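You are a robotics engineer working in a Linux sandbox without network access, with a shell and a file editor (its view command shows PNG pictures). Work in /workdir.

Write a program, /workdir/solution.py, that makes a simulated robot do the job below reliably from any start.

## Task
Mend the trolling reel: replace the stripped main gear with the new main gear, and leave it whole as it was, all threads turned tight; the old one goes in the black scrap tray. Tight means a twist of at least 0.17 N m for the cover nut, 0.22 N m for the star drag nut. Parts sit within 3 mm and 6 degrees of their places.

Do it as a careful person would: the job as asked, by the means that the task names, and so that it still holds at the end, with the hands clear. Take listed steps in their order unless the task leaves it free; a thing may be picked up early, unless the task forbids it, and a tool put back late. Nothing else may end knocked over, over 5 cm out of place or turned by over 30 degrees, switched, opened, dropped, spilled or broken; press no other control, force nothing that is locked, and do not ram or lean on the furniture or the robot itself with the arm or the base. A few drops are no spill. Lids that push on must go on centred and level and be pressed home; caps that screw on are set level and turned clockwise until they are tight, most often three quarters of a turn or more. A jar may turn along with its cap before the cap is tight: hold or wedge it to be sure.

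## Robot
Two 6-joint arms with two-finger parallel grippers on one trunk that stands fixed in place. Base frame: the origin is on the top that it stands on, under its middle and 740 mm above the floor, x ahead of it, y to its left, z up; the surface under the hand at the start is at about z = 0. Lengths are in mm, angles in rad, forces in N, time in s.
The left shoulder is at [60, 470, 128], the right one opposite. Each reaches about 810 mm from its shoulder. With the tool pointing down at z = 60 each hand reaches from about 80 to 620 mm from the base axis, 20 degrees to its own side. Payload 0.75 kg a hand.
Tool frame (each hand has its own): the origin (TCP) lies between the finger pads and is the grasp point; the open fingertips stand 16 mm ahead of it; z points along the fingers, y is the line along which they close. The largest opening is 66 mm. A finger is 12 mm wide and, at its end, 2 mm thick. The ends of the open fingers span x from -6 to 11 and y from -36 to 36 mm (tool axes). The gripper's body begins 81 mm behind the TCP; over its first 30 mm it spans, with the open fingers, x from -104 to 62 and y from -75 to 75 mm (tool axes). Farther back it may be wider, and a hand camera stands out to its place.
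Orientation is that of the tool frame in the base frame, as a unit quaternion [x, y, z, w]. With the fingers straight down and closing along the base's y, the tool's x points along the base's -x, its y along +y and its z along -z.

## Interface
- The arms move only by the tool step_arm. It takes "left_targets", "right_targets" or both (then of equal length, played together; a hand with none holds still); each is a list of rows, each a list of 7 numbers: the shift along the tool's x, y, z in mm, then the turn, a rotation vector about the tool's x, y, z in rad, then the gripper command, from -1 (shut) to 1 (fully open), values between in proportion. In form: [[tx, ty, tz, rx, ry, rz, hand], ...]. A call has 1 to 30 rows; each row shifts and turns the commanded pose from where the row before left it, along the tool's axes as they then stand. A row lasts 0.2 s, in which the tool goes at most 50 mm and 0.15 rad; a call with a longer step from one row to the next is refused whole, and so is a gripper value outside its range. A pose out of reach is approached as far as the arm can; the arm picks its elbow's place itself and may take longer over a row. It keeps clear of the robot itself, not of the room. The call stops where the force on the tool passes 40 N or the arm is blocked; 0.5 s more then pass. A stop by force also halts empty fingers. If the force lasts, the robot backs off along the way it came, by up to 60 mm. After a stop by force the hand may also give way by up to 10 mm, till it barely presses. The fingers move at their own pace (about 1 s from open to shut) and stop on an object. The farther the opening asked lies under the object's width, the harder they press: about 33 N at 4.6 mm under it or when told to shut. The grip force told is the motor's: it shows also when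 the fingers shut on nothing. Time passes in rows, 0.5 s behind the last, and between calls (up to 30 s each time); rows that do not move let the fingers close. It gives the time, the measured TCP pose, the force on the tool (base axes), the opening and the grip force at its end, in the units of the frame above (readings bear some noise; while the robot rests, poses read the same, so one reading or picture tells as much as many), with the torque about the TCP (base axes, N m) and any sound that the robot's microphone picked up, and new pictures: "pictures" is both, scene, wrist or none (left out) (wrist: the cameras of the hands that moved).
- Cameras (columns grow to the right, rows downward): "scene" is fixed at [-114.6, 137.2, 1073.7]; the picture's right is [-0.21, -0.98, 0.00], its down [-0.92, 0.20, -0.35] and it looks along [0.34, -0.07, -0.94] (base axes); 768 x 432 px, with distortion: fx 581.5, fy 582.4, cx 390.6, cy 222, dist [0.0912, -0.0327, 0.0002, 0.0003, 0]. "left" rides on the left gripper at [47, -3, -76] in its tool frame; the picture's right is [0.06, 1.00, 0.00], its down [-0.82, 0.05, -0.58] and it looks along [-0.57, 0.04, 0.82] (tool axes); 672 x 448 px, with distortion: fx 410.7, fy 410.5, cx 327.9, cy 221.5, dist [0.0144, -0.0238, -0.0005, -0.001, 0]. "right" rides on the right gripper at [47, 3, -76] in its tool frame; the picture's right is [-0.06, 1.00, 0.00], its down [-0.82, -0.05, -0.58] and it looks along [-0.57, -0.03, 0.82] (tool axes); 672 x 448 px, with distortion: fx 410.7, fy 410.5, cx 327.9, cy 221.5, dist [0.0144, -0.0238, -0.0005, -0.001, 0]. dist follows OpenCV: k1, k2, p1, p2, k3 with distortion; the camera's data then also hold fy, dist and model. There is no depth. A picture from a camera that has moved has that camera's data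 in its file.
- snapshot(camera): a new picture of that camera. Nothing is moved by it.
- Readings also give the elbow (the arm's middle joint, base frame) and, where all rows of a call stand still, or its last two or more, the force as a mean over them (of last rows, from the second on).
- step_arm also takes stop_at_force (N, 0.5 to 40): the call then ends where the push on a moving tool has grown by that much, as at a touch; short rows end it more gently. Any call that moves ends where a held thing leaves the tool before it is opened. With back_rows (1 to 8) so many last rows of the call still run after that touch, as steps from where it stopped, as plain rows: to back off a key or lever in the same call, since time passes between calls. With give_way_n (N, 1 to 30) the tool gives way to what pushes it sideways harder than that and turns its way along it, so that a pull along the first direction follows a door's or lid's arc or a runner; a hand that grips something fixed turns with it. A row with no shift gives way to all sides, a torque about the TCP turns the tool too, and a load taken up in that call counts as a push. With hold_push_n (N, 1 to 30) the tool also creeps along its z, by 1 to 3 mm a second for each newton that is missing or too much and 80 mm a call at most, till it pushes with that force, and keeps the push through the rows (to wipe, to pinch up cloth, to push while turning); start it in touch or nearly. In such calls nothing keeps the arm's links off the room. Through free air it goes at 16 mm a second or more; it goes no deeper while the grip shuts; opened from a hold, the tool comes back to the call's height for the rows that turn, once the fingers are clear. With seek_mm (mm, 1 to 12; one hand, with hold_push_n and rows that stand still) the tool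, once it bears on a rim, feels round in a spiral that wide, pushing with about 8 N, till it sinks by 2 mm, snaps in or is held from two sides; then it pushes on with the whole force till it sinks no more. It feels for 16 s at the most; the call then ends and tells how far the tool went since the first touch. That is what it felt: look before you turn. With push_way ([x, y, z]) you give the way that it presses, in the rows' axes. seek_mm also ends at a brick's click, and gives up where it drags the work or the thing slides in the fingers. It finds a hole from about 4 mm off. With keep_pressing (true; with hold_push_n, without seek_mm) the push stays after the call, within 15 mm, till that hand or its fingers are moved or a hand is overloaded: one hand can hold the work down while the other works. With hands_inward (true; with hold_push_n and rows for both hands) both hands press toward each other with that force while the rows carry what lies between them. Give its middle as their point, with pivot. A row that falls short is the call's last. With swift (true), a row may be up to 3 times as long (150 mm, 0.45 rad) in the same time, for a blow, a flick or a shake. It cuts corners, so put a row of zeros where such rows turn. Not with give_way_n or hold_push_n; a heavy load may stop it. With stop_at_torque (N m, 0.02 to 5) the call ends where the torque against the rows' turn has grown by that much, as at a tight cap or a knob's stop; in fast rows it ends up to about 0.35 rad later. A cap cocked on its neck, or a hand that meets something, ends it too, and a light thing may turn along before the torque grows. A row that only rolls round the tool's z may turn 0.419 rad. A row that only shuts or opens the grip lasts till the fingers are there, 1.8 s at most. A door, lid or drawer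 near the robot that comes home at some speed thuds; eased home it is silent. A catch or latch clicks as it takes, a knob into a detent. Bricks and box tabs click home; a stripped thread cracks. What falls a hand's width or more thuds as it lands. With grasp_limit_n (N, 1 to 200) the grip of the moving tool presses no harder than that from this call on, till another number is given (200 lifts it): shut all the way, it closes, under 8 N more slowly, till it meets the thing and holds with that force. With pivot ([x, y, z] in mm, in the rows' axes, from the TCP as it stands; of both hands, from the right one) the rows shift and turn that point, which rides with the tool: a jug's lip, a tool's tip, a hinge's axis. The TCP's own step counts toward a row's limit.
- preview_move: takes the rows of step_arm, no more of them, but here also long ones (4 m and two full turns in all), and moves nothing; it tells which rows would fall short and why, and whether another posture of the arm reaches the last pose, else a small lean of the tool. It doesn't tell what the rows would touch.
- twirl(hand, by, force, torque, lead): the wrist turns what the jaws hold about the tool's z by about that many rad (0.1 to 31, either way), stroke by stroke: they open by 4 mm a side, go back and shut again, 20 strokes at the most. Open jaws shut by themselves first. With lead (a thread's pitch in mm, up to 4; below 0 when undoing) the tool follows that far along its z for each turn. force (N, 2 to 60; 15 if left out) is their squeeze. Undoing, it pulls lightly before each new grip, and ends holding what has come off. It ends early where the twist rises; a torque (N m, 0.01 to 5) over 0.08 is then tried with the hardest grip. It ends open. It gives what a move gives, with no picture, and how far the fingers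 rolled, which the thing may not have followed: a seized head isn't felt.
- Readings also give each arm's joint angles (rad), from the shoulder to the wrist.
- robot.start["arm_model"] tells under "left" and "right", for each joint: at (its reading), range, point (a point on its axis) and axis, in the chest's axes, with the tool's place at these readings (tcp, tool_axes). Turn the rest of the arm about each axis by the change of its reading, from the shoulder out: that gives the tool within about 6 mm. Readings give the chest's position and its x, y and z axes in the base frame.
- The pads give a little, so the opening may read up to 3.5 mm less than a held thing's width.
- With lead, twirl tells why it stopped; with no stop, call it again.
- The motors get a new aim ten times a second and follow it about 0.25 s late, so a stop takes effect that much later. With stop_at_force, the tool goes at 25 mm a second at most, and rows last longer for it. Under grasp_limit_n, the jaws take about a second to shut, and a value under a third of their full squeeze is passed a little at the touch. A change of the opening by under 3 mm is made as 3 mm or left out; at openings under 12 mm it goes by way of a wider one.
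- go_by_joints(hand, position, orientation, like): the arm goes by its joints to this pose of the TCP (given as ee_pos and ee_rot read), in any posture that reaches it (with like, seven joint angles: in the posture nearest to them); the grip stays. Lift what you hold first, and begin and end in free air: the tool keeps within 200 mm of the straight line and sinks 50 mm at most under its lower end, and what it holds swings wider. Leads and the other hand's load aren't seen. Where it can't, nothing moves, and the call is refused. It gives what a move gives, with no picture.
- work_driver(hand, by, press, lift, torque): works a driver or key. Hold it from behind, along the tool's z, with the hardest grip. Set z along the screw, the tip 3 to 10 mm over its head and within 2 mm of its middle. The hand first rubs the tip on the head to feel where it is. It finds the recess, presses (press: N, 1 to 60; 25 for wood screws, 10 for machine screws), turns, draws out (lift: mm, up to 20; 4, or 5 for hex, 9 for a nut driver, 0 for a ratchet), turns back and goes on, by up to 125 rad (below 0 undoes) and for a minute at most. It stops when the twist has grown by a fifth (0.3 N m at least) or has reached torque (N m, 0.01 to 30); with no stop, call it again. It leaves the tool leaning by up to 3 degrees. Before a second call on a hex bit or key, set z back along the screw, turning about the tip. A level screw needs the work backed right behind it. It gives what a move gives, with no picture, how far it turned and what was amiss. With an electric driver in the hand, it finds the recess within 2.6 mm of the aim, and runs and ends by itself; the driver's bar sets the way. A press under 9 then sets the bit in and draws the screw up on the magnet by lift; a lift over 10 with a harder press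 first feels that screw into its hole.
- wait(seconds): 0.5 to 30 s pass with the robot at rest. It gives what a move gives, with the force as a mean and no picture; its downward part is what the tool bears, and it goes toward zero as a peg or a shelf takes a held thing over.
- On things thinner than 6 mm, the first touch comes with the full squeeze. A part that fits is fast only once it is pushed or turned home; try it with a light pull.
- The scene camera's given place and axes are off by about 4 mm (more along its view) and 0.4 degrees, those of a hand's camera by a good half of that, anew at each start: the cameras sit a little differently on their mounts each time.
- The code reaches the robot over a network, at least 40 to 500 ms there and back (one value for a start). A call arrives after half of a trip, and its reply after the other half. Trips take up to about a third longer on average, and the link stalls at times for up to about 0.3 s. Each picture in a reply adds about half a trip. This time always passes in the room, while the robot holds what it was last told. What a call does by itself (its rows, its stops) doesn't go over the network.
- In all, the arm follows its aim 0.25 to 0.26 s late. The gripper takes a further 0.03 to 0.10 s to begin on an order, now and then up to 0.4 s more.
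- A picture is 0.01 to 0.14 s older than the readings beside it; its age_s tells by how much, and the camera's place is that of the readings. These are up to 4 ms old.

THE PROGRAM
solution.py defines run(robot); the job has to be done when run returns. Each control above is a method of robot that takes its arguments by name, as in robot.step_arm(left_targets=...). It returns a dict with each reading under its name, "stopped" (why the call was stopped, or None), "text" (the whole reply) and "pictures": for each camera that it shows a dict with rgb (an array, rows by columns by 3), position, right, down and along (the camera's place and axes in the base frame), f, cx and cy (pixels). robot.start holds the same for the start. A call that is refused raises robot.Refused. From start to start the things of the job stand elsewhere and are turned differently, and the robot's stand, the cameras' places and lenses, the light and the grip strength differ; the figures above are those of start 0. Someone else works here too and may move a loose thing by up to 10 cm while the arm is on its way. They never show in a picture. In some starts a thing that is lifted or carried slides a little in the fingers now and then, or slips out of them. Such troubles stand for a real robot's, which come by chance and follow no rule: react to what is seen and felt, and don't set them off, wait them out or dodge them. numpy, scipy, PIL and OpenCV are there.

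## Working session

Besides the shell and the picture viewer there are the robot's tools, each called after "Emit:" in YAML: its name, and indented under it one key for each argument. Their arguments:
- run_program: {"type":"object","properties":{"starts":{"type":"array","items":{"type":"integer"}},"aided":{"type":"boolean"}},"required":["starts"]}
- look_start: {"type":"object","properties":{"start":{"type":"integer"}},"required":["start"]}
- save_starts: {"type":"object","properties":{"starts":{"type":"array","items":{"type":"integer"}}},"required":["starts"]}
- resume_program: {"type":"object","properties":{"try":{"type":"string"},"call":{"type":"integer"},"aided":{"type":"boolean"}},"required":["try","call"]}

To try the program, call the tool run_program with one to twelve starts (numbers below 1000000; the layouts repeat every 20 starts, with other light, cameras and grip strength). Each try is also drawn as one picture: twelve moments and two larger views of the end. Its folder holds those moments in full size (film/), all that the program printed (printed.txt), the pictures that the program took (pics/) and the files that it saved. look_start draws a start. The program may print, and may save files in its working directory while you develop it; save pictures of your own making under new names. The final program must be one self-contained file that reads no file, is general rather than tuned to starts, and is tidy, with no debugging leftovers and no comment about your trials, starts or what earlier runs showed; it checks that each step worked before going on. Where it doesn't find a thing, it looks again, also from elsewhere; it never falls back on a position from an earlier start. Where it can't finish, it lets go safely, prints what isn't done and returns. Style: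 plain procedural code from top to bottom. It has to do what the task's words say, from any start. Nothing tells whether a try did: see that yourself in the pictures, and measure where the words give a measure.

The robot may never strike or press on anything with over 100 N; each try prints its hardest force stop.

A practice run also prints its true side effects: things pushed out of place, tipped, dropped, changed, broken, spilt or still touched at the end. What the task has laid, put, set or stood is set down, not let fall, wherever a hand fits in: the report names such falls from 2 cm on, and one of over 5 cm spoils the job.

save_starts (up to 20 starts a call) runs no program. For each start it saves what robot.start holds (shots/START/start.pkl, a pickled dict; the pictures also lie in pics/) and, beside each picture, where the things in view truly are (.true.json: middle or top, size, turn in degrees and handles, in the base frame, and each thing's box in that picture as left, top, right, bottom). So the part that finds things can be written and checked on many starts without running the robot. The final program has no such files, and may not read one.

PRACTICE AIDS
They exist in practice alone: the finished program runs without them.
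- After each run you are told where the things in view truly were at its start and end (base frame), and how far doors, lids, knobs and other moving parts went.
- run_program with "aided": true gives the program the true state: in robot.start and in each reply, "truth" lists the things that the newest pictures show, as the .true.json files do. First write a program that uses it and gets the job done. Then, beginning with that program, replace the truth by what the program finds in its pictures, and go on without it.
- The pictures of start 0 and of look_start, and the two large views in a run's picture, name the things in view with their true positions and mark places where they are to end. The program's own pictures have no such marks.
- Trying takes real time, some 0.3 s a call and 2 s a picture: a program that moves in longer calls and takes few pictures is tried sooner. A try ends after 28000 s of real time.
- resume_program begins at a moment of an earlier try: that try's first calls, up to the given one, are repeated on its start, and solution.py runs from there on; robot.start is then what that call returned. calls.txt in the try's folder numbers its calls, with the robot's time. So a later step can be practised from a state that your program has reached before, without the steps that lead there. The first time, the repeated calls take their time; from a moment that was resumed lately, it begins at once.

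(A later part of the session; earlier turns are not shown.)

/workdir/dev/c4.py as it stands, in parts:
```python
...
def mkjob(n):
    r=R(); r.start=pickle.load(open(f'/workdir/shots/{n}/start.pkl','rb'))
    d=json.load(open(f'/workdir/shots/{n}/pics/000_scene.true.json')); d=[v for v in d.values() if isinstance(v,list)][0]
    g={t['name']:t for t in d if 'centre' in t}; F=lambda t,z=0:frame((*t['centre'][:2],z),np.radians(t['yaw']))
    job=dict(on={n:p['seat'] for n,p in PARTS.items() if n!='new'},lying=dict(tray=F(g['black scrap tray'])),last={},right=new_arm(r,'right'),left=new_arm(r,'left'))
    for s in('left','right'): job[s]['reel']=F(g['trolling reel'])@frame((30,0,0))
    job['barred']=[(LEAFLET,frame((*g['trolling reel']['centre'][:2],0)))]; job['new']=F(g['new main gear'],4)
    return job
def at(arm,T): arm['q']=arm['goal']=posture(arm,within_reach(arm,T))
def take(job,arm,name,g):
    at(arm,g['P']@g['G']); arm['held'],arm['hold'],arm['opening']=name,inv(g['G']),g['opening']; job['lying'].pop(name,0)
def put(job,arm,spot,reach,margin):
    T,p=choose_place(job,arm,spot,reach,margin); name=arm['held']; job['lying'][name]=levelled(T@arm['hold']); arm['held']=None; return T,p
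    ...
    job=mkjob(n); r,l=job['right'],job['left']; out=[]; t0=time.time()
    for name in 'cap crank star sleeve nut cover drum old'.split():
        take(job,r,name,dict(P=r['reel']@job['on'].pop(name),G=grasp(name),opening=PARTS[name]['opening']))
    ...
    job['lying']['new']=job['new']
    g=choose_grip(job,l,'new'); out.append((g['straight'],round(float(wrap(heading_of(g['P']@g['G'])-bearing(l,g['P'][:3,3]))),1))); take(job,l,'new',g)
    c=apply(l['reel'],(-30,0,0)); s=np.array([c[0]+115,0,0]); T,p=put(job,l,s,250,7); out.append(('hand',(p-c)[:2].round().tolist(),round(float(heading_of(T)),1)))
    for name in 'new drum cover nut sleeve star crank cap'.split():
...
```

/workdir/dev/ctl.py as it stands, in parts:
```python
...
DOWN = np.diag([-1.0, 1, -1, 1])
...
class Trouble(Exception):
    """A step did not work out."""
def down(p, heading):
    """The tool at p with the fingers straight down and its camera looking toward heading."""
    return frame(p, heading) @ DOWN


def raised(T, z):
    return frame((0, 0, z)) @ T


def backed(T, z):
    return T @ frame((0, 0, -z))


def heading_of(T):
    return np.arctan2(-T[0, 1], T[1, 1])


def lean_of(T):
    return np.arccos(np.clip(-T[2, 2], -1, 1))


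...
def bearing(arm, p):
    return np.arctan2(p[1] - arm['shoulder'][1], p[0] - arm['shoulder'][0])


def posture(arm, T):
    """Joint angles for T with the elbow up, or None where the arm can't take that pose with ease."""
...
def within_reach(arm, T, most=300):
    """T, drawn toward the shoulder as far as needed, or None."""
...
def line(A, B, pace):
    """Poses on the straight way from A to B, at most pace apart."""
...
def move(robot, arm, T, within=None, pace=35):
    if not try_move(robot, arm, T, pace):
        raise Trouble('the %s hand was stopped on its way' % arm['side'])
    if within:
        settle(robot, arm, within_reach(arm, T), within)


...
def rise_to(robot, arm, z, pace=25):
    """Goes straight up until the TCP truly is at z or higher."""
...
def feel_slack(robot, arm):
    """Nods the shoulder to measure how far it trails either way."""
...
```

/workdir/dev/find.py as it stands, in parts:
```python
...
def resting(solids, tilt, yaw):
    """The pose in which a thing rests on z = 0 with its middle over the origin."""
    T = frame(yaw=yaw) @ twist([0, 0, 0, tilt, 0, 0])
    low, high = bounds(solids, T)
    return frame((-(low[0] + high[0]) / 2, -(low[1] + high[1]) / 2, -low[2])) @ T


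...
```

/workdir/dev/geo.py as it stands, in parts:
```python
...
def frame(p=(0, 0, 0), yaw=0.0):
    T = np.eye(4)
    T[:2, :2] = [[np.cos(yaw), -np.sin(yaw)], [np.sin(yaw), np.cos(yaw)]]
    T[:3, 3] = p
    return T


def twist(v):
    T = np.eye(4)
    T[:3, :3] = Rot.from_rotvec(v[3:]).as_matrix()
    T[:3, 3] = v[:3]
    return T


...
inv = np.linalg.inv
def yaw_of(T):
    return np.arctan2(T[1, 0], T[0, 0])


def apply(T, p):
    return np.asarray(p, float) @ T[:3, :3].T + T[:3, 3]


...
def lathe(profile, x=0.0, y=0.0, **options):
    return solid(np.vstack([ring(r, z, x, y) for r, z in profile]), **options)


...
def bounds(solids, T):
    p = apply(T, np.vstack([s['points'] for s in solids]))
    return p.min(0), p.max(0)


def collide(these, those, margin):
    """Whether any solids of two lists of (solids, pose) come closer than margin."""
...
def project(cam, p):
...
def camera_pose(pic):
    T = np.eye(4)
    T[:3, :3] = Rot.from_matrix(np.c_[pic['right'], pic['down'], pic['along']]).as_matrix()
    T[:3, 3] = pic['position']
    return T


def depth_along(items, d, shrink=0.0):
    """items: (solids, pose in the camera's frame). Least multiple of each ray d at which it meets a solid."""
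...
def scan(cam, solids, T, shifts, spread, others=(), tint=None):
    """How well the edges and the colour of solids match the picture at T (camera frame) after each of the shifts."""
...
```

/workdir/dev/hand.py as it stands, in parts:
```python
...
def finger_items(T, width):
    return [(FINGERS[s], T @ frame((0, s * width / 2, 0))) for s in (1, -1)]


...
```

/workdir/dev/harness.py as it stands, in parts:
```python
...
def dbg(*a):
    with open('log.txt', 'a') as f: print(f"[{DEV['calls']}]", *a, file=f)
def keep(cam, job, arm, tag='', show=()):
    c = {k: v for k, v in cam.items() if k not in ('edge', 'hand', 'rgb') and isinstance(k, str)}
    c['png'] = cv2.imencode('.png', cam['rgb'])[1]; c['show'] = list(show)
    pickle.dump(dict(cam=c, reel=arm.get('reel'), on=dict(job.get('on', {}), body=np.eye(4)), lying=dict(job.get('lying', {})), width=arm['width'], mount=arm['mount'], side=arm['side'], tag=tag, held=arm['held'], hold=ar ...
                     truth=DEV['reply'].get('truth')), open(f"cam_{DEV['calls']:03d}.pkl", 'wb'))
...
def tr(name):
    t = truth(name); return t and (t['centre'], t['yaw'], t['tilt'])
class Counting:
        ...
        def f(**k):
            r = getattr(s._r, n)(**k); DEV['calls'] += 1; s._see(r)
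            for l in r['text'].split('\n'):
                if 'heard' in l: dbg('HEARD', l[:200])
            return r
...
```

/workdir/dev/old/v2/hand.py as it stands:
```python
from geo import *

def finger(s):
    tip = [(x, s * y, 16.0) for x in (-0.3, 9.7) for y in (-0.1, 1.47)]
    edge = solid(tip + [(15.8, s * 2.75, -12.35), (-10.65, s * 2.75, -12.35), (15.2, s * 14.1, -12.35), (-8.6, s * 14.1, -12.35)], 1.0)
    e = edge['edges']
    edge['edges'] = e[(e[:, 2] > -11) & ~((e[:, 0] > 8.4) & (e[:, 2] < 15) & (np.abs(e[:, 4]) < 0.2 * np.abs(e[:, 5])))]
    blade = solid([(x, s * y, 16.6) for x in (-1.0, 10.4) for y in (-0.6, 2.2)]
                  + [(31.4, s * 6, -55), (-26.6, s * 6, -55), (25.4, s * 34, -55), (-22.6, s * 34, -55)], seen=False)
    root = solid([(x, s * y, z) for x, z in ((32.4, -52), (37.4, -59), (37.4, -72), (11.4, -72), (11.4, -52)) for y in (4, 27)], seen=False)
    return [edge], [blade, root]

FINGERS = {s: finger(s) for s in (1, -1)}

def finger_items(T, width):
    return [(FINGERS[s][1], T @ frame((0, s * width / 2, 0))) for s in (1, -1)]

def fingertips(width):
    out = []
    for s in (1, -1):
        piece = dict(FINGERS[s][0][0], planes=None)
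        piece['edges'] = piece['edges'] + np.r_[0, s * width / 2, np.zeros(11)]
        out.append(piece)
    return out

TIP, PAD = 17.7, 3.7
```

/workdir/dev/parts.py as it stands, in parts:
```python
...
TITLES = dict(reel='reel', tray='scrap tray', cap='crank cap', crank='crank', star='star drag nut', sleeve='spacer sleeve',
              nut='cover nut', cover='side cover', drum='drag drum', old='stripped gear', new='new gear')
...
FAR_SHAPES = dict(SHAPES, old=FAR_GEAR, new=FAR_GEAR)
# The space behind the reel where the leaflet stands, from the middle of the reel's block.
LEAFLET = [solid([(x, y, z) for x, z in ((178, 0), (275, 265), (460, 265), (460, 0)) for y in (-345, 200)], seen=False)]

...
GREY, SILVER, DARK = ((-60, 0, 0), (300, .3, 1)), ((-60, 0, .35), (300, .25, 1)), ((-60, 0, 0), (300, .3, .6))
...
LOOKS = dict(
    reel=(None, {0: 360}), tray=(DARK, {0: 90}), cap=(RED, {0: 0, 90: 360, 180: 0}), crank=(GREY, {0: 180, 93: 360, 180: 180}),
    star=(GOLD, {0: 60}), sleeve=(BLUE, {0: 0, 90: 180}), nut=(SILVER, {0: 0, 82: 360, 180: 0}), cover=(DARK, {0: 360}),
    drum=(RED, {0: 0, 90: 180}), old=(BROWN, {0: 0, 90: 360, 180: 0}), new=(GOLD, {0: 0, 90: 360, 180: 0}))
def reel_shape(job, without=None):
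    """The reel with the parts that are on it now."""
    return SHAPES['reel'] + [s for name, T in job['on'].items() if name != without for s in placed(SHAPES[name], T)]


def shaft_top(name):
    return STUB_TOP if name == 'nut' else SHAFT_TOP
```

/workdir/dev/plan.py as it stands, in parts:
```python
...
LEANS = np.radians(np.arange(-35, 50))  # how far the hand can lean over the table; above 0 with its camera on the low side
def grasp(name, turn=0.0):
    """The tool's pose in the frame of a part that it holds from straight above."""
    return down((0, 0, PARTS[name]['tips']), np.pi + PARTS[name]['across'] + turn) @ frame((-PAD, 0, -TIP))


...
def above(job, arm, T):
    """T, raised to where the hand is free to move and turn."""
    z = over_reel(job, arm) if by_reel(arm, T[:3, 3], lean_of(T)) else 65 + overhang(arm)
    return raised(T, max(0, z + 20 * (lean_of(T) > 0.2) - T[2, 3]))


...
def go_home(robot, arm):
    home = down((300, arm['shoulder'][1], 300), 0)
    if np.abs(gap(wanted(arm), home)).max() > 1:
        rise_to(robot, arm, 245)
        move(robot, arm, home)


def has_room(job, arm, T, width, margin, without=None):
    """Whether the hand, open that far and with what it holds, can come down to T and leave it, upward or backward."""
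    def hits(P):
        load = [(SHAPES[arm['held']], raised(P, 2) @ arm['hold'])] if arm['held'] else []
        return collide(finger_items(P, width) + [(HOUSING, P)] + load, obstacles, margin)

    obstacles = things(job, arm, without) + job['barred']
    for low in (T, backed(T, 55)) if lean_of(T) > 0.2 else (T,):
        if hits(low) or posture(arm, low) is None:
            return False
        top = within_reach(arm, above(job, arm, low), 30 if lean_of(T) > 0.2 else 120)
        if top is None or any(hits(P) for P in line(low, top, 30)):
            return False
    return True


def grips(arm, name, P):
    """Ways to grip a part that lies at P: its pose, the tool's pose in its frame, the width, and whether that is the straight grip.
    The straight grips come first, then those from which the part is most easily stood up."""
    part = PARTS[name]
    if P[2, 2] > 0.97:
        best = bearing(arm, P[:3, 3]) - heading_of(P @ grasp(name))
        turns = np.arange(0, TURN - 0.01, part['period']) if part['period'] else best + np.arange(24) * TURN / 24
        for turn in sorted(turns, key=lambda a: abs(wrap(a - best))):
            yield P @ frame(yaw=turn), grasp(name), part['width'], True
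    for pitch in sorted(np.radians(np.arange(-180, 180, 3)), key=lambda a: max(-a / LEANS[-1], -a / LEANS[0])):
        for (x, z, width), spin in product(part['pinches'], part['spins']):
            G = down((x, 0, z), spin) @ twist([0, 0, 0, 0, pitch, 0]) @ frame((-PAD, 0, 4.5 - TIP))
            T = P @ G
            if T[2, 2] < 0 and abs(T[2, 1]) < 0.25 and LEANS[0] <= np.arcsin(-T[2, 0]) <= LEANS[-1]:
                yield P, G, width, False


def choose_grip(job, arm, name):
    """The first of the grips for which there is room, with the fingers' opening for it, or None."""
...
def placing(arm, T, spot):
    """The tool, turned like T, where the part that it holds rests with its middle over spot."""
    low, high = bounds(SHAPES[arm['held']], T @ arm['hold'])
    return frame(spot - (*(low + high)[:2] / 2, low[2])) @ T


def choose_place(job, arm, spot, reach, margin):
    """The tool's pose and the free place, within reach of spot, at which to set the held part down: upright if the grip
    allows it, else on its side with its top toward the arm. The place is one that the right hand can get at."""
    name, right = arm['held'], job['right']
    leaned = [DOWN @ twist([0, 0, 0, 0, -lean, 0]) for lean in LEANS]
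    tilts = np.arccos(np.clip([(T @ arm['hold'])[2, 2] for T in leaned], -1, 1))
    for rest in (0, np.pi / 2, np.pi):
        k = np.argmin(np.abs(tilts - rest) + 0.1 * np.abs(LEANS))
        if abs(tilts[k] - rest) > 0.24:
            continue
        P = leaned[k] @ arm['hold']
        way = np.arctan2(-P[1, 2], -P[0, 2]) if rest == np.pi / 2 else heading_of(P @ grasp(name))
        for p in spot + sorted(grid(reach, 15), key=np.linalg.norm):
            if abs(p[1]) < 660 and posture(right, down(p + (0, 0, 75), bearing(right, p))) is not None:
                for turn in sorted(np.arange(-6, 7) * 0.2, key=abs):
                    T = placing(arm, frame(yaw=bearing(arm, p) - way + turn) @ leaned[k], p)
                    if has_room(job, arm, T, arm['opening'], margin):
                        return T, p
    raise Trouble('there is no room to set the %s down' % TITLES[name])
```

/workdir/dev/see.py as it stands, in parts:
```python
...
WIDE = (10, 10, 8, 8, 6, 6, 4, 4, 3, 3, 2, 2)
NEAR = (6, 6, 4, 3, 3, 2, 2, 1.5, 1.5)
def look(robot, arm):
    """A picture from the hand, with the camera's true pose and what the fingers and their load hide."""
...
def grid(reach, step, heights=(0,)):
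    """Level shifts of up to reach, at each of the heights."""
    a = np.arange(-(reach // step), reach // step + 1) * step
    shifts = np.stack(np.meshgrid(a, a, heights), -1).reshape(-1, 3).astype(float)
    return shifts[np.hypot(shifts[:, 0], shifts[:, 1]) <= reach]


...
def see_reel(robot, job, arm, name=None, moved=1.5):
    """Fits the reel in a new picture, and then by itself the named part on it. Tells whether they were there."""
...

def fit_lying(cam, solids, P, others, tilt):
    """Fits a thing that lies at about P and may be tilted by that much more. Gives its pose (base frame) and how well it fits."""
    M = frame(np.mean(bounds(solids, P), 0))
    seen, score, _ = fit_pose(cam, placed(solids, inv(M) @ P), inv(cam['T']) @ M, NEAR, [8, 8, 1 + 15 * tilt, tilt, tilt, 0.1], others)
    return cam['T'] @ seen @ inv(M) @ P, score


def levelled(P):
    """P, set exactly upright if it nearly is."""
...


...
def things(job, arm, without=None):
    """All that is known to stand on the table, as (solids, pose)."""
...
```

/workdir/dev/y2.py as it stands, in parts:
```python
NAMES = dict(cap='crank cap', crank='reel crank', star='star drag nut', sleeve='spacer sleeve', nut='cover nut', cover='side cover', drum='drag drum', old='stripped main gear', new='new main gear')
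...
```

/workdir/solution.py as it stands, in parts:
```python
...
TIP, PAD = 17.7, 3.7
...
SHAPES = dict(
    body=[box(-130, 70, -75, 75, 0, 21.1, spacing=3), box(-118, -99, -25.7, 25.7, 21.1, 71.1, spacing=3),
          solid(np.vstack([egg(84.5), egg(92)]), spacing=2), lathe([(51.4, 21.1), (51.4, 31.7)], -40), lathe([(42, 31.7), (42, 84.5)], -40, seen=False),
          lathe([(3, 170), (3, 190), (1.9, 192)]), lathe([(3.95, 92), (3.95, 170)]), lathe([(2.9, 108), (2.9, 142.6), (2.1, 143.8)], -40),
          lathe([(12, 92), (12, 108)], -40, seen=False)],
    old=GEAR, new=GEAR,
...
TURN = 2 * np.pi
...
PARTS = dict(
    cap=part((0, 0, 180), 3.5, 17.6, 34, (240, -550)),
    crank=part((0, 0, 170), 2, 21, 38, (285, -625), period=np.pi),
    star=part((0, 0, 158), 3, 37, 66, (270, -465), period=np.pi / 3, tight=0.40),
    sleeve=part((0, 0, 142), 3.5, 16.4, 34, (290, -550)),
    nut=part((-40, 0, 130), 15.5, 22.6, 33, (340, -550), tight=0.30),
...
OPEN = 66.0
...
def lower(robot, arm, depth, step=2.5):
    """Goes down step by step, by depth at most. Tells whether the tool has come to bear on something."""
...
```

View /workdir/v/a.png

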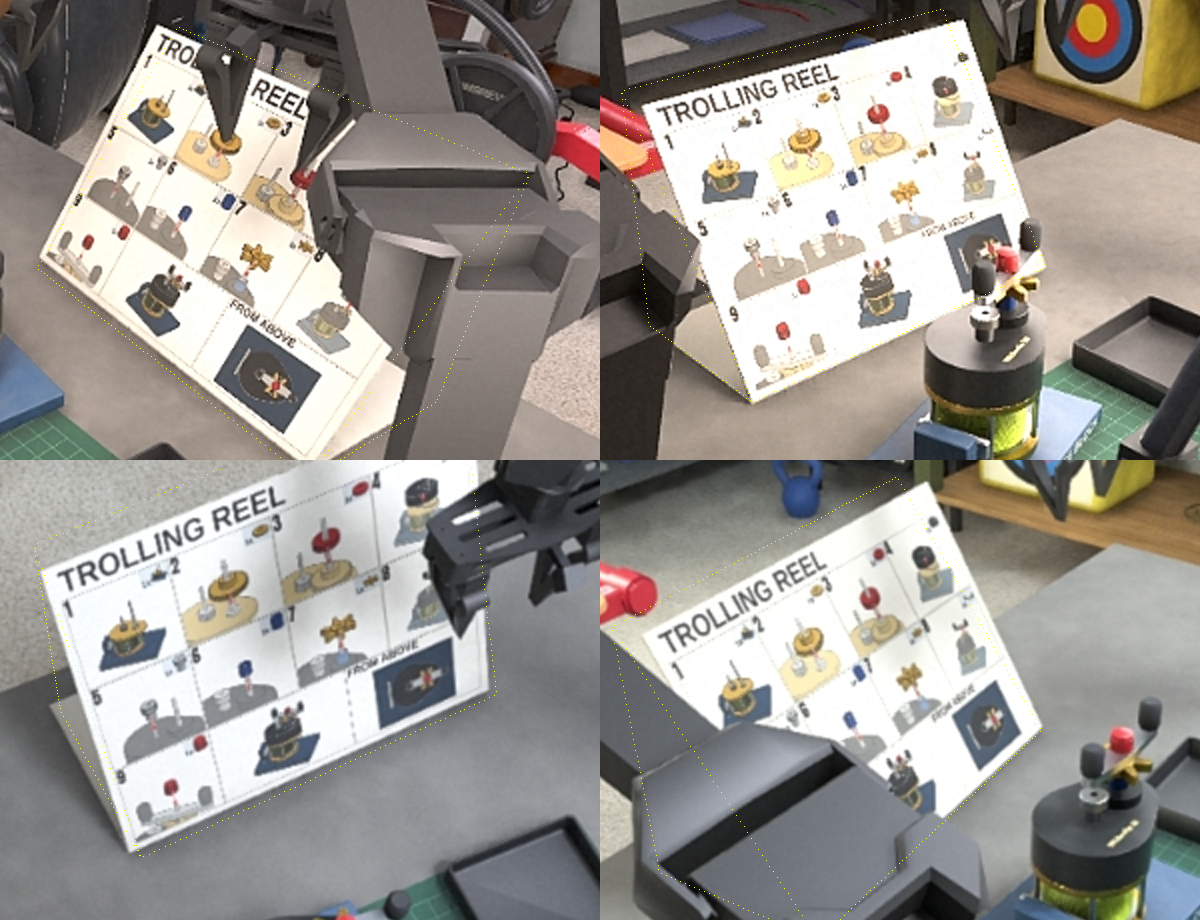

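```bash
cd /workdir/dev && sed -i 's/((178, 0), (275, 265), (460, 265), (460, 0))/((183, 0), (330, 265), (460, 265), (460, 0))/' parts.py && sed -i 's/c\[0\]+115/c[0]+130/' c4.py && timeout 550 python3 c4.py | sed "s/('cover', True, 0.1)//; s/(True, 0.0)//"
```

```text
0  ('hand', [145.0, 44.0], -1.6) ('new', True, 0.5)  1s
1 ('drum', [-15.0, -15.0], -1.2)  ('hand', [130.0, 94.0], -1.8) ('new', True, 0.3)  0s
2 ('drum', [0.0, -15.0], 0.0)  ('hand', [130.0, 43.0], -1.5) ('new', True, 0.3)  0s
3  ('hand', [130.0, -41.0], -1.7) ('new', True, 0.3)  0s
4  ('hand', [130.0, -25.0], -1.7) ('new', True, 0.3)  0s
5 ('drum', [-15.0, -30.0], -1.2)  ('hand', [130.0, 65.0], -1.5) ('new', True, 0.3)  0s
6  ('hand', [130.0, -22.0], -1.7) ('new', True, 0.3)  0s
7  ('hand', [130.0, -7.0], -1.3) ('new', True, 0.5)  0s
8 ('drum', [-15.0, -15.0], -0.4)  ('hand', [130.0, 63.0], -1.5) ('new', True, 0.5) ('drum', True, -0.3)  0s
9  ('hand', [130.0, -36.0], -1.5) ('new', True, 0.3)  0s
10 ('drum', [0.0, -15.0], -0.2)  ('hand', [130.0, 54.0], -2.1) ('new', True, 0.3)  0s
11  ('hand', [130.0, -29.0], -1.7) ('new', True, 0.3)  0s
12 ('drum', [-15.0, -15.0], -0.4)  ('hand', [130.0, 61.0], -1.5) ('new', True, 0.3) ('drum', True, -0.3)  0s
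13  ('hand', [130.0, -6.0], -1.5) ('new', True, 0.3)  0s
14  ('hand', [130.0, 53.0], -1.4) ('new', True, 0.5)  0s
15  ('hand', [130.0, -12.0], -1.8) ('new', True, 0.3)  0s
16  ('hand', [130.0, 9.0], -1.4) ('new', True, 0.5)  0s
17  ('hand', [130.0, -27.0], -1.6) ('new', True, 0.3)  0s
18 ('drum', [-15.0, -30.0], -0.4)  ('hand', [130.0, 68.0], -1.3) ('new', True, 0.3)  0s
19  ('hand', [130.0, 13.0], -1.3) ('new', True, 0.3)  0s
```

```bash
cd /workdir/dev && sed -i 's/HOUSING = .*/HOUSING = [box(-108, 66, -79, 79, -245, -77, seen=False), box(30, 66, -25, 25, -81, -66, seen=False)]/' hand.py && timeout 550 python3 c4.py | grep -o "('hand.*" | tr -d '\n'; cat > c5.py <<'E'
from c4 import *
from find import resting
from collections import Counter
rng=np.random.default_rng(int(sys.argv[1])); order='cap crank star sleeve nut cover drum old'.split()
tally=Counter(); t00=time.time()
for it in range(int(sys.argv[2])):
    n=rng.integers(20); job=mkjob(n); r,l=job['right'],job['left']
    name=rng.choice(['cap','crank','sleeve','nut','cap','crank','sleeve','nut','drum','star','old','cover'])
    for m in order[:order.index(name)]: job['on'].pop(m); job['lying'][m]=frame(PARTS[m]['spot'])
    job['on'].pop(name)
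    tilt=rng.choice(list(LOOKS[name][1])); zone=rng.choice(['reel','way','park'])
    while True:
        c={'reel':r['reel'][:3,3],'way':r['reel'][:3,3]+rng.uniform()*(PARTS[name]['spot']-r['reel'][:3,3]),'park':PARTS[name]['spot']}[zone]
        p=c+(*rng.normal(size=2)*(80 if zone=='reel' else 35),0)
        R=resting(SHAPES[name],np.radians(tilt),rng.uniform(0,TURN)); P=None
        for z in (0,4.2,21.3,92.2,130.2):
            Q=frame(p+(0,0,z))@R
            if not collide([(SHAPES[name],Q)],things(job,r),0.05):
                dot=[(([lathe([(1,-1),(1,1)])]),frame(p+(0,0,z)))]
                if z==0 or collide(dot,things(job,r),0): P=Q
                break
        if P is not None and np.linalg.norm(p[:2]-(20,-20))>65: break
    job['lying'][name]=P; trace=[]; t0=time.time(); res='loop'
    for k in range(5):
        at(r,down((300,-470,300),0)); at(l,down((300,470,300),0))
        g=choose_grip(job,r,name); arm=r
        if g is None: g=choose_grip(job,l,name); arm=l
        if g is None: res='nogrip'; break
        trace.append(arm['side'][0]+'%d'%np.degrees(np.arcsin(-(g['P']@g['G'])[2,0])))
        if g['straight'] and arm is r: res='ok'; break
        take(job,arm,name,g); c=apply(l['reel'],(-30,0,0))
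        try: T,q=put(job,arm,PARTS[name]['spot'] if arm is r else np.array([c[0]+130,0,0]),150,7)
        except Trouble: res='noplace'; break
        P2=job['lying'][name]; tl=np.degrees(np.arccos(np.clip(P2[2,2],-1,1))); trace.append('>%d'%tl)
        job['lying'][name]=frame((0,0,-bounds(SHAPES[name],P2)[0][2]))@P2
    tally[zone,res,k]+=1
    if res!='ok' or time.time()-t0>30: print(n,name,tilt,zone,(inv(r['reel'])@P)[:3,3].round(),P[:3,3].round(),res,*trace,'%.0fs'%(time.time()-t0),flush=True)
    if time.time()-t00>480: break
print(sorted((str(k[0]),k[1],k[2],v) for k,v in tally.items()))
E
(timeout 560 python3 c5.py 1 60 & timeout 560 python3 c5.py 2 60; wait)
```

```text
('hand', [145.0, 44.0], -1.6) ('new', True, 0.5) ('cover', True, 0.1) 1s('hand', [130.0, 94.0], -1.8) ('new', True, 0.3) ('drum', True, -0.5) ('cover', True, 0.1) 0s('hand', [130.0, 43.0], -1.5) ('new', True, 0.3) ('cover', True, 0.1) 0s('hand', [130.0, -41.0], -1.7) ('new', True, 0.3) ('cover', True, 0.1) 0s('hand', [130.0, -25.0], -1.7) ('new', True, 0.3) ('cover', True, 0.1) 0s('hand', [130.0, 65.0], -1.5) ('new', True, 0.3) ('cover', True, 0.1) 0s('hand', [130.0, -22.0], -1.7) ('new', True, 0.3) ('cover', True, 0.1) 0s('hand', [130.0, -7.0], -1.5) ('new', True, 0.5) ('cover', True, 0.1) 0s('hand', [130.0, 63.0], -1.5) ('new', True, 0.5) ('cover', True, 0.1) 0s('hand', [130.0, -36.0], -1.5) ('new', True, 0.3) ('cover', True, 0.1) 0s('hand', [115.0, 54.0], -1.3) ('new', True, 0.8) ('cover', True, 0.1) 0s('hand', [130.0, -29.0], -1.7) ('new', True, 0.3) ('cover', True, 0.1) 0s('hand', [130.0, 61.0], -1.5) ('new', True, 0.3) ('cover', True, 0.1) 0s('hand', [130.0, -6.0], -1.5) ('new', True, 0.3) ('cover', True, 0.1) 0s('hand', [130.0, 53.0], -1.4) ('new', True, 0.5) ('cover', True, 0.1) 0s('hand',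 [130.0, -12.0], -1.8) ('new', True, 0.3) ('cover', True, 0.1) 0s('hand', [130.0, 9.0], -1.4) ('new', True, 0.5) ('cover', True, 0.1) 0s('hand', [130.0, -27.0], -1.6) ('new', True, 0.5) ('cover', True, 0.1) 0s('hand', [130.0, 68.0], -1.5) ('new', True, 0.3) ('cover', True, 0.1) 0s('hand', [130.0, 13.0], -1.3) ('new', True, 0.3) ('cover', True, 0.1) 0s5 star 0 reel [40. -6. 21.] [ 143. -133.   21.] nogrip 0s
19 sleeve 90 reel [-156.   81.    9.] [215. 119.   9.] loop l-20 >90 r-8 >90 r-14 >90 r-14 >90 r-14 >90 1s
14 sleeve 90 way [336.  -7.   9.] [ 265. -417.    9.] loop r0 >89 r-14 >90 r-14 >90 r-14 >90 r-14 >90 0s
11 nut 82 way [316. 153.  10.] [ 291. -336.   10.] loop r-10 >90 r-21 >90 r-21 >90 r-21 >90 r-21 >90 0s
17 nut 180 way [482. 121.  25.] [ 345. -487.   25.] loop r0 >180 r0 >180 r0 >180 r0 >180 r0 >180 0s
8 sleeve 90 reel [-46. -23. 139.] [170. -44. 139.] nogrip 0s
19 crank 180 way [544.  99.  36.] [ 281. -579.   36.] nogrip 0s
15 sleeve 0 reel [-111.   51.   21.] [296.  67.  21.] noplace l24 4s
9 drum 90 way [440. 239.  19.] [ 384. -438.   19.] loop r-17 >90 r-24 >90 r-24 >90 r-24 >90 r-24 >90 0s
12 cap 180 park [506.   7.  18.] [ 305. -584.   18.] loop r-33 >97 r-8 >89 r-5 >90 r-6 >90 r-6 >90 0s
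5 old 0 park [246. 347.   0.] [ 455. -397.    0.] nogrip 1s
15 cap 90 reel [154. -28.  10.] [ 119. -147.   10.] nogrip 0s
5 cap 90 park [449. 148.  10.] [ 224. -562.   10.] loop r0 >89 r-5 >90 r-6 >90 r-6 >90 r-6 >90 0s
12 nut 82 way [488.  47.  10.] [ 340. -558.   10.] loop r-16 >90 r-27 >90 r-26 >90 r-26 >90 r-26 >90 0s
12 nut 0 reel [24. -0. 21.] [ 198. -114.   21.] nogrip 1s
14 crank 180 way [331. -17.  36.] [ 254. -413.   36.] nogrip 0s
17 crank 180 way [361.   8.  36.] [ 234. -364.   36.] nogrip 0s
13 cap 90 park [561.  41.  10.] [ 187. -586.   10.] loop r3 >90 r-5 >90 r-6 >90 r-6 >90 r-6 >90 0s
15 cap 180 reel [39. 95. 18.] [277. -89.  18.] loop r-15 >179 r-33 >97 r-8 >89 r-5 >90 r-6 >90 1s
5 cap 180 reel [98. 27. 18.] [ 166. -196.   18.] nogrip 1s
16 sleeve 90 park [495. -78.   9.] [ 227. -539.    9.] loop r3 >90 r-14 >90 r-14 >90 r-14 >90 r-14 >90 0s
12 nut 82 park [485. 138.  10.] [ 430. -536.   10.] loop r20 >90 r-27 >90 r-26 >90 r-26 >90 r-26 >90 0s
19 nut 82 way [ 83. -22.  10.] [ 129. -127.   10.] nogrip 0s
0 old 180 reel [  49. -109.   18.] [ 174. -141.   18.] loop r-29 >101 r39 >92 r39 >89 r-32 >0 r-21 >0 5s
13 star 0 way [53. -9. 21.] [147. -77.  21.] nogrip 0s
12 old 180 way [265.  66.  18.] [ 313. -336.   18.] loop r-33 >97 r46 >95 r46 >92 r45 >89 r38 >89 8s
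9 crank 180 reel [-36.  32. 166.] [185.  41. 166.] nogrip 0s
7 cap 180 way [484. -71.  18.] [ 238. -508.   18.] loop r-33 >97 r-8 >89 r-5 >90 r-6 >90 r-6 >90 0s
5 cap 180 way [98. 45. 18.] [ 183. -199.   18.] nogrip 1s
0 drum 90 reel [ 59. -66.  40.] [ 215. -125.   40.] loop r27 >90 r-27 >90 r-26 >90 r-26 >90 r-26 >90 0s
18 nut 82 reel [-108.   55.   31.] [210.  20.  31.] loop r-10 >90 r-21 >90 r-21 >90 r-21 >90 r-21 >90 1s
14 nut 82 park [417.  28.  10.] [ 309. -493.   10.] nogrip 0s
13 cap 180 way [197.  47.  22.] [ 200. -222.   22.] loop r-33 >97 r-8 >89 r-5 >90 r-6 >90 r-6 >90 0s
18 nut 180 reel [122.  71.  25.] [ 274. -202.   25.] nogrip 0s
16 crank 93 reel [-145.   84.   12.] [264. 120.  12.] nogrip 0s
13 nut 82 reel [107. -31.  10.] [ 124. -131.   10.] loop r-20 >90 r21 >90 r21 >90 r21 >90 r21 >90 1s
9 crank 180 way [399.  85.  36.] [ 230. -395.   36.] nogrip 0s
12 crank 180 park [522.  32.  36.] [ 333. -595.   36.] nogrip 0s
12 cap 180 reel [ 23. -63.  39.] [ 137. -126.   39.] loop r-33 >97 r-8 >89 r-5 >90 r-6 >90 r-6 >90 0s
1 cap 180 reel [ -30. -114.   18.] [110. -37.  18.] loop r-33 >97 r-8 >89 r-5 >90 r-6 >90 r-6 >90 0s
0 sleeve 90 reel [ 5. 59. 30.] [286.  -9.  30.] nogrip 0s
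1 crank 180 park [412. 312.  36.] [ 258. -633.   36.] nogrip 0s
[('park', 'loop', 4, 2), ('park', 'nogrip', 0, 3), ('park', 'ok', 0, 9), ('park', 'ok', 1, 4), ('reel', 'loop', 4, 6), ('reel', 'nogrip', 0, 6), ('reel', 'noplace', 0, 1), ('reel', 'ok', 0, 3), ('reel', 'ok', 1, 5), ('reel', 'ok', 2, 1), ('way', 'loop', 4, 3), ('way', 'nogrip', 0, 4), ('way', 'ok', 0, 7), ('way', 'ok', 1, 5), ('way', 'ok', 3, 1)]
13 cap 180 reel [-143.  106.   18.] [265. 117.  18.] noplace l-33 12s
12 drum 90 park [399.  85.  19.] [ 359. -463.   19.] loop r-26 >90 r-26 >90 r-26 >90 r-26 >90 r-26 >90 0s
5 cap 90 reel [-213.   -0.   10.] [193. 116.  10.] loop r8 >90 r-6 >90 r-6 >90 r-6 >90 r-6 >90 0s
[('park', 'loop', 4, 4), ('park', 'nogrip', 0, 1), ('park', 'ok', 0, 5), ('park', 'ok', 1, 6), ('park', 'ok', 2, 1), ('reel', 'loop', 4, 3), ('reel', 'nogrip', 0, 3), ('reel', 'noplace', 0, 1), ('reel', 'ok', 0, 3), ('reel', 'ok', 1, 11), ('way', 'loop', 4, 5), ('way', 'nogrip', 0, 3), ('way', 'ok', 0, 7), ('way', 'ok', 1, 6), ('way', 'ok', 4, 1)]/workdir/dev/plan.py:91: RuntimeWarning: invalid value encountered in arcsin
  if T[2, 2] < 0 and abs(T[2, 1]) < 0.25 and LEANS[0] <= np.arcsin(-T[2, 0]) <= LEANS[-1]:
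/workdir/dev/plan.py:91: RuntimeWarning: invalid value encountered in arcsin
  if T[2, 2] < 0 and abs(T[2, 1]) < 0.25 and LEANS[0] <= np.arcsin(-T[2, 0]) <= LEANS[-1]:
```

```bash
cd /workdir/dev && export OMP_NUM_THREADS=1 OPENBLAS_NUM_THREADS=1 && python3 - <<'E'
from c4 import *
job=mkjob(4); r=job['right']
# rows: distance; columns: direction of the part's top against the bearing; D = camera-down 48 feasible, U = camera-up 34 feasible
for d in (200,250,300,350,400,450,500,550,600,650,700):
    row=''
    for a in range(0,181,15):
        s=''
        for dip,ch in ((48,'D'),(-34,'U')):
            # hand displaced toward direction a
            h=np.radians(a)+(np.pi if dip>0 else 0)
            T=down((60+d,-470,9),h)@twist([0,0,0,0,-np.radians(dip),0])@frame((-PAD,0,4.5-TIP))
            B=backed(T,55)
            ok=[posture(r,X) is not None for X in (T,B,raised(B,105-B[2,3]))]
            hi=posture(r,raised(B,250-B[2,3])) is not None and posture(r,raised(T,250-T[2,3])) is not None
            s+=(ch if hi else ch.lower()) if all(ok) else '.'
        row+=s+' '
    print(d,row)
E
```

```text
200 .u .u .u dU dU DU DU DU DU .. .. .. .. 
250 .u .u du dU dU DU DU DU DU DU .. .. .. 
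300 .u .u du du dU DU DU DU DU DU .U .. .. 
350 .u .u .u du dU DU DU DU DU .U .U .. .. 
400 .u .u .u .u du dU DU DU DU DU .U .. .. 
450 .. .. .. .u .u du DU DU DU DU .U .. .. 
500 .. .. .. .. .. du DU DU DU DU .U .. .. 
550 .. .. .. .. .. .. du Du DU DU DU .U .. 
600 .. .. .. .. .. .. .. du Du DU DU .U .. 
650 .. .. .. .. .. .. .. .. d. du Du .u .. 
700 .. .. .. .. .. .. .. .. .. .. d. du .. 
```

```bash
cd /workdir/dev && python3 - <<'E'
s=open('plan.py').read()
a=s.index('def has_room'); b=s.index('def grips(')
s=s[:a]+'''def has_room(job, arm, T, width, margin, without=None):
    """Whether the hand, open that far and with what it holds, can come to T from above and from behind."""
    def hits(P):
        load = [(SHAPES[arm['held']], raised(P, 2) @ arm['hold'])] if arm['held'] else []
        return collide(finger_items(P, width) + [(HOUSING, P)] + load, obstacles, margin)

    obstacles, back = things(job, arm, without) + job['barred'], backed(T, 55)
    if hits(T) or posture(arm, T) is None or posture(arm, back) is None:
        return False
    top = within_reach(arm, above(job, arm, back), 45 if lean_of(T) > 0.2 else 120)
    if top is None:
        return False
    way = line(T, back, 20) + line(back, top, 30) + (line(T, above(job, arm, T), 30) if arm['held'] else [])
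    return not any(hits(P) for P in way)


'''+s[b:]
s=s.replace("LEANS[0] <= np.arcsin(-T[2, 0]) <= LEANS[-1]","np.sin(LEANS[0]) <= -T[2, 0] <= np.sin(LEANS[-1])")
a=s.index('def choose_place')
s=s[:a]+'''def choose_place(job, arm, spot, reach, margin):
    """The tool's pose and the free place, within reach of spot, at which to set the held part down: upright if the grip
    allows it, else on its side and across the right arm's way, so that this arm can lean over it."""
    name, right = arm['held'], job['right']
    leaned = [DOWN @ twist([0, 0, 0, 0, -lean, 0]) for lean in LEANS]
    tilts = np.arccos(np.clip([(T @ arm['hold'])[2, 2] for T in leaned], -1, 1))
    spots = [p for p in spot + sorted(grid(reach, 15), key=np.linalg.norm)
             if abs(p[1]) < 660 and 190 < np.linalg.norm((p - right['shoulder'])[:2]) < 570]
    for rest in (0, np.pi / 2, np.pi):
        k = np.argmin(np.abs(tilts - rest) + 0.1 * np.abs(LEANS))
        P = leaned[k] @ arm['hold']
        for p in spots if abs(tilts[k] - rest) < 0.24 else ():
            if rest == np.pi / 2:
                across = bearing(right, p) - np.arctan2(P[1, 2], P[0, 2])
                yaws = [across + side * (np.pi / 2 + a) for a in (0, -0.2, 0.2) for side in (1, -1)]
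            else:
                ahead = bearing(arm, p) - (heading_of(P @ grasp(name)) if PARTS[name]['period'] == TURN else 0)
                yaws = ahead + np.array(sorted(np.arange(-10, 11) * 0.2, key=abs))
            for yaw in yaws:
                T = placing(arm, frame(yaw=yaw) @ leaned[k], p)
                if has_room(job, arm, T, arm['opening'], margin):
                    return T, p
    raise Trouble('there is no room to set the %s down' % TITLES[name])
'''
open('plan.py','w').write(s)
s=open('parts.py').read()
s=s.replace("crank=(GREY, {0: 180, 93: 360, 180: 180})","crank=(GREY, {0: 180, 93: 360})")
open('parts.py','w').write(s)
E
cat > find.py <<'E'
from plan import *


# ---------------------------------------------------------------- searching for things

LOOKOUT = 285.0
SWEEP = ((300, -520), (230, -280), (230, -40), (230, 230), (300, 500))


def resting(solids, tilt, yaw):
    """The pose in which a thing rests on z = 0 with its middle over the origin."""
    T = frame(yaw=yaw) @ twist([0, 0, 0, tilt, 0, 0])
    low, high = bounds(solids, T)
    return frame((-(low[0] + high[0]) / 2, -(low[1] + high[1]) / 2, -low[2])) @ T


def places(job, reel, name, near, reach, step):
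    """Points round near on which a thing may rest: on the table, and for a part also on the reel and along its shaft."""
    p = grid(reach, step) + (*near[:2], 0)
    p = p[(p[:, 0] > -120) & (p[:, 0] < 620) & (np.abs(p[:, 1]) < 720)]
    if name not in PARTS:
        return p
    sky = reel[:3, 3] + (0, 0, 1e5)
    p[:, 2] = sky[2] * (1 - np.minimum(depth_along([(reel_shape(job, name), frame(-sky) @ reel)], p - sky), 1))
    seat = PARTS[name]['seat']
    middle = np.mean(bounds(SHAPES[name], seat), 0)
    shaft = apply(reel, [(*middle[:2], z) for z in np.arange(seat[2, 3], shaft_top(name) + step, step)])
    return np.vstack([p, shaft[np.linalg.norm(shaft[:, :2] - near[:2], axis=1) < reach]])


def search(cam, job, reel, name, near, reach):
    """Looks over a picture for a thing within reach of near. Gives (score, pose) of what may be it, the best first."""
    solids, (tint, rests), view = reel_shape(job) if name == 'reel' else FAR_SHAPES[name], LOOKS[name], inv(cam['T'])
    others = cam['hand'] + ([] if name == 'reel' else [(reel_shape(job, name), view @ reel)])
    size, pixel = np.ptp(bounds(solids, frame()), axis=0), np.linalg.norm(cam['T'][:3, 3] - (*near[:2], 0)) / cam['f']
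    spread = int(np.clip(size.max() / pixel / 30, 3, 8))
    step = spread * pixel
    spots = places(job, reel, name, near, reach, step)
    p = apply(view, spots + (0, 0, size.min() / 2))
    uv = project(cam, p)
    shown = (p[:, 2] > 50) & (uv > 0).all(1) & (uv < cam['rgb'].shape[1::-1]).all(1)
    spots = spots[shown][depth_along(others, p[shown]) > 1 - size.min() / p[shown, 2]]
    cells = np.unique(spots // (24 * step), axis=0, return_inverse=True)[1].ravel()
    rough = []
    for tilt, period in rests.items():
        for yaw in np.arange(0, np.radians(period) + 1e-3, min(4 * step / size.max(), 0.4)):
            R = resting(solids, np.radians(tilt), yaw)
            for at in (spots[cells == cell] for cell in set(cells)):
                scores = scan(cam, solids, view @ frame(at.mean(0)) @ R, (at - at.mean(0)) @ view[:3, :3].T, spread, tint=tint)
                rough.append((scores.max(), frame(at[scores.argmax()]) @ R))
    found = []
    for _, P in sorted(rough, key=lambda f: -f[0])[:12]:
        P, fit = fit_lying(cam, solids, P, others, 0.06 if name in PARTS or cam['hand'] else 0.005, WIDE if spread > 4 else NEAR)
        found.append((fit * scan(cam, solids, view @ P, np.zeros((1, 3)), 2, others, tint)[0], P))
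    found.sort(key=lambda f: -f[0])
    dbg('search', name, *['%.2f %s %d;' % (s, P[:3, 3].round(), np.degrees(np.arccos(min(1, P[2, 2])))) for s, P in found[:4]], 'cpu', round(time.process_time()))  #D
    keep(cam, job, job['right'], 'search ' + name, [(name, view @ P) for _, P in found[:1]])  #D
    return found


def arm_for(job, p):
    return job['left' if p[1] > 110 else 'right']


def take_turn(robot, job, arm):
    """Makes way for an arm and, if it hasn't yet, lets it learn its errors from the reel."""
    go_home(robot, job['left' if arm is job['right'] else 'right'])
    if job['right']['calibrated'] and not arm['calibrated']:
        arm['reel'] = job['right']['reel']
        calibrate(robot, job, arm)


def calibrate(robot, job, arm):
    """Looks at the reel from several sides, to learn where it stands and how the arm's readings err."""
    views = (((15, -35, 262), -0.9), ((20, 0, 255), 0), ((15, 20, 255), 0.7), ((0, -30, 245), -1.5))
    good = 0
    rise_to(robot, arm, 245)
    for n, (p, turn) in enumerate(views):
        side = frame() if arm['side'] == 'right' else frame((-40, 0, 0), np.pi)
        move(robot, arm, arm['reel'] @ side @ down(p, np.pi + turn))
        if n == 0:
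            feel_slack(robot, arm)
        good += see_reel(robot, job, arm, moved=1.5 if good else 12)
    dbg('errors', np.degrees(arm['errors'][:6]), arm['errors'][6:9], arm['reel'][:3, 3])  #D
    if good < 3:
        raise Trouble('the reel is not where it was seen')
    arm['calibrated'] = True


def view_of(robot, job, p, turn):
    """A picture of the place p from high up, looking that far off the arm's own way."""
    arm = arm_for(job, p)
    take_turn(robot, job, arm)
    heading, back = bearing(arm, p) + turn, 83 - 0.36 * p[2]
    T = down((p[0] - back * np.cos(heading), p[1] - back * np.sin(heading), LOOKOUT), heading)
    T = within_reach(arm, T)
    if T is not None:
        arm['grip'] = OPEN
        rise_to(robot, arm, 245)
        move(robot, arm, T)
    return look(robot, arm)


def views(robot, job, name):
    """Pictures in which to search, each with the place and reach to search: round where the thing was last,
    then from the scene camera, then all over the table."""
    turns = (0, 1.5, -1.5, 2.7)
    if name in job['last']:
        for turn in turns:
            yield view_of(robot, job, job['last'][name] * (1, 1, 0.5), turn), job['last'][name], 260
    go_home(robot, job['left'])
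    go_home(robot, job['right'])
    cam = dict(robot.snapshot(camera='scene')['pictures']['scene'], hand=[])
    yield dict(cam, T=camera_pose(cam)), np.array([250.0, 0, 0]), 700 if name in PARTS else 480
    for turn in turns[:3]:
        for x, y in sorted(SWEEP, key=lambda p: abs(p[1] - (230 if name == 'new' else -100))):
            yield view_of(robot, job, np.array([x, y, 0.0]), turn), np.array([x, y, 0.0]), 260


def find_reel(robot, job):
    right = job['right']
    right['calibrated'] = job['left']['calibrated'] = False
    for cam, near, reach in views(robot, job, 'reel'):
        for score, P in search(cam, job, None, 'reel', near, reach)[:1]:
            if score > 0.2:
                right['reel'] = frame((*P[:2, 3], 0), yaw_of(P))
                take_turn(robot, job, right)
                try:
                    return calibrate(robot, job, right)
                except Trouble:
                    pass
    raise Trouble('the reel is nowhere to be seen')


def locate(robot, job, name):
    """Finds a thing, makes sure of it from another side, and notes it as lying or as being on its shaft."""
    reel = job['right']['reel']
    for cam, near, reach in views(robot, job, name):
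        for score, P in search(cam, job, reel, name, near, reach)[:1]:
            middle = np.mean(bounds(SHAPES[name], P), 0)
            for turn in (0.8, -0.8) if score > 0.2 else ():
                for again, Q in search(view_of(robot, job, middle, turn), job, reel, name, middle, 50)[:1]:
                    if again > 0.3:
                        return note_place(job, name, Q)
    raise Trouble('the %s is nowhere to be seen' % TITLES[name])


def note_place(job, name, P):
    on = inv(job['right']['reel']) @ P
    off = (on - PARTS[name]['seat'])[:3, 3] if name in PARTS else None
    dbg('LOCATED', name, P[:3, 3], P[:3, 2], 'truth', tr(NAMES[name]))  #D
    if name in PARTS and np.hypot(*off[:2]) < 5 and off[2] > -5 and on[2, 2] > 0.93:
        job['on'][name] = frame((*PARTS[name]['seat'][:2, 3], on[2, 3]), yaw_of(on))
    else:
        job['lying'][name] = levelled(P)
E
python3 - <<'E'
s=open('/workdir/dev/see.py').read()
s=s.replace("def fit_lying(cam, solids, P, others, tilt):","def fit_lying(cam, solids, P, others, tilt, sigmas=NEAR):").replace("inv(cam['T']) @ M, NEAR,","inv(cam['T']) @ M, sigmas,")
open('/workdir/dev/see.py','w').write(s)
E
export OMP_NUM_THREADS=1 OPENBLAS_NUM_THREADS=1; (timeout 500 python3 c5.py 1 60 & timeout 500 python3 c5.py 2 60; wait)
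```

```text
5 star 0 reel [40. -6. 21.] [ 143. -133.   21.] nogrip 0s
19 sleeve 90 reel [-156.   81.    9.] [215. 119.   9.] noplace l-20 1s
17 nut 180 way [482. 121.  25.] [ 345. -487.   25.] loop r0 >180 r0 >180 r0 >180 r0 >180 r0 >180 0s
11 nut 82 way [316. 153.  10.] [ 291. -336.   10.] loop r-10 >90 r-27 >90 r-26 >90 r-26 >90 r-26 >90 0s
9 old 90 way [422. 188.  27.] [ 333. -419.   27.] loop r21 >90 r-12 >90 r-12 >90 r-12 >90 r-12 >90 0s
8 sleeve 90 reel [-46. -23. 139.] [170. -44. 139.] nogrip 0s
5 old 0 park [246. 347.   0.] [ 455. -397.    0.] nogrip 1s
15 cap 90 reel [154. -28.  10.] [ 119. -147.   10.] nogrip 0s
5 cap 180 reel [98. 27. 18.] [ 166. -196.   18.] nogrip 1s
16 sleeve 90 park [495. -78.   9.] [ 227. -539.    9.] loop r3 >90 r-26 >90 r-26 >90 r-26 >90 r-26 >90 0s
12 nut 82 park [485. 138.  10.] [ 430. -536.   10.] loop r20 >90 r-12 >90 r-12 >90 r-12 >90 r-12 >90 0s
19 nut 82 way [ 83. -22.  10.] [ 129. -127.   10.] nogrip 0s
12 old 180 way [265.  66.  18.] [ 313. -336.   18.] loop r-33 >97 r10 >90 r14 >90 r9 >90 r-33 >0 3s
5 cap 180 way [98. 45. 18.] [ 183. -199.   18.] nogrip 1s
0 old 180 reel [  49. -109.   18.] [ 174. -141.   18.] loop r-29 >101 r27 >89 r-8 >90 r-30 >0 r-18 >0 2s
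13 star 0 way [53. -9. 21.] [147. -77.  21.] nogrip 0s
13 nut 82 reel [107. -31.  10.] [ 124. -131.   10.] loop r-20 >90 r-21 >90 r-21 >90 r-21 >90 r-21 >90 0s
9 crank 93 reel [-43.  48. 142.] [201.  48. 142.] nogrip 0s
14 nut 82 park [417.  28.  10.] [ 309. -493.   10.] nogrip 0s
18 nut 180 reel [122.  71.  25.] [ 274. -202.   25.] nogrip 0s
16 crank 93 reel [-145.   84.   12.] [264. 120.  12.] nogrip 0s
1 cap 180 reel [ -30. -114.   18.] [110. -37.  18.] loop r-33 >97 r-28 >90 r-27 >90 r-26 >90 r-26 >90 0s
0 sleeve 90 reel [ 5. 59. 30.] [286.  -9.  30.] nogrip 0s
7 old 180 way [116.  45.  18.] [ 255. -123.   18.] loop r-29 >101 r18 >89 r-5 >90 r-6 >90 r-6 >90 1s
[('park', 'loop', 4, 2), ('park', 'nogrip', 0, 2), ('park', 'ok', 0, 10), ('park', 'ok', 1, 4), ('reel', 'loop', 4, 2), ('reel', 'nogrip', 0, 6), ('reel', 'noplace', 0, 1), ('reel', 'ok', 0, 4), ('reel', 'ok', 1, 6), ('reel', 'ok', 2, 2), ('reel', 'ok', 3, 1), ('way', 'loop', 4, 2), ('way', 'nogrip', 0, 2), ('way', 'ok', 0, 7), ('way', 'ok', 1, 6), ('way', 'ok', 2, 2), ('way', 'ok', 3, 1)]
[('park', 'ok', 0, 7), ('park', 'ok', 1, 5), ('park', 'ok', 2, 2), ('park', 'ok', 3, 3), ('reel', 'loop', 4, 1), ('reel', 'nogrip', 0, 2), ('reel', 'ok', 0, 3), ('reel', 'ok', 1, 12), ('reel', 'ok', 2, 1), ('reel', 'ok', 4, 2), ('way', 'loop', 4, 3), ('way', 'nogrip', 0, 1), ('way', 'ok', 0, 7), ('way', 'ok', 1, 6), ('way', 'ok', 2, 3), ('way', 'ok', 3, 2)]
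```

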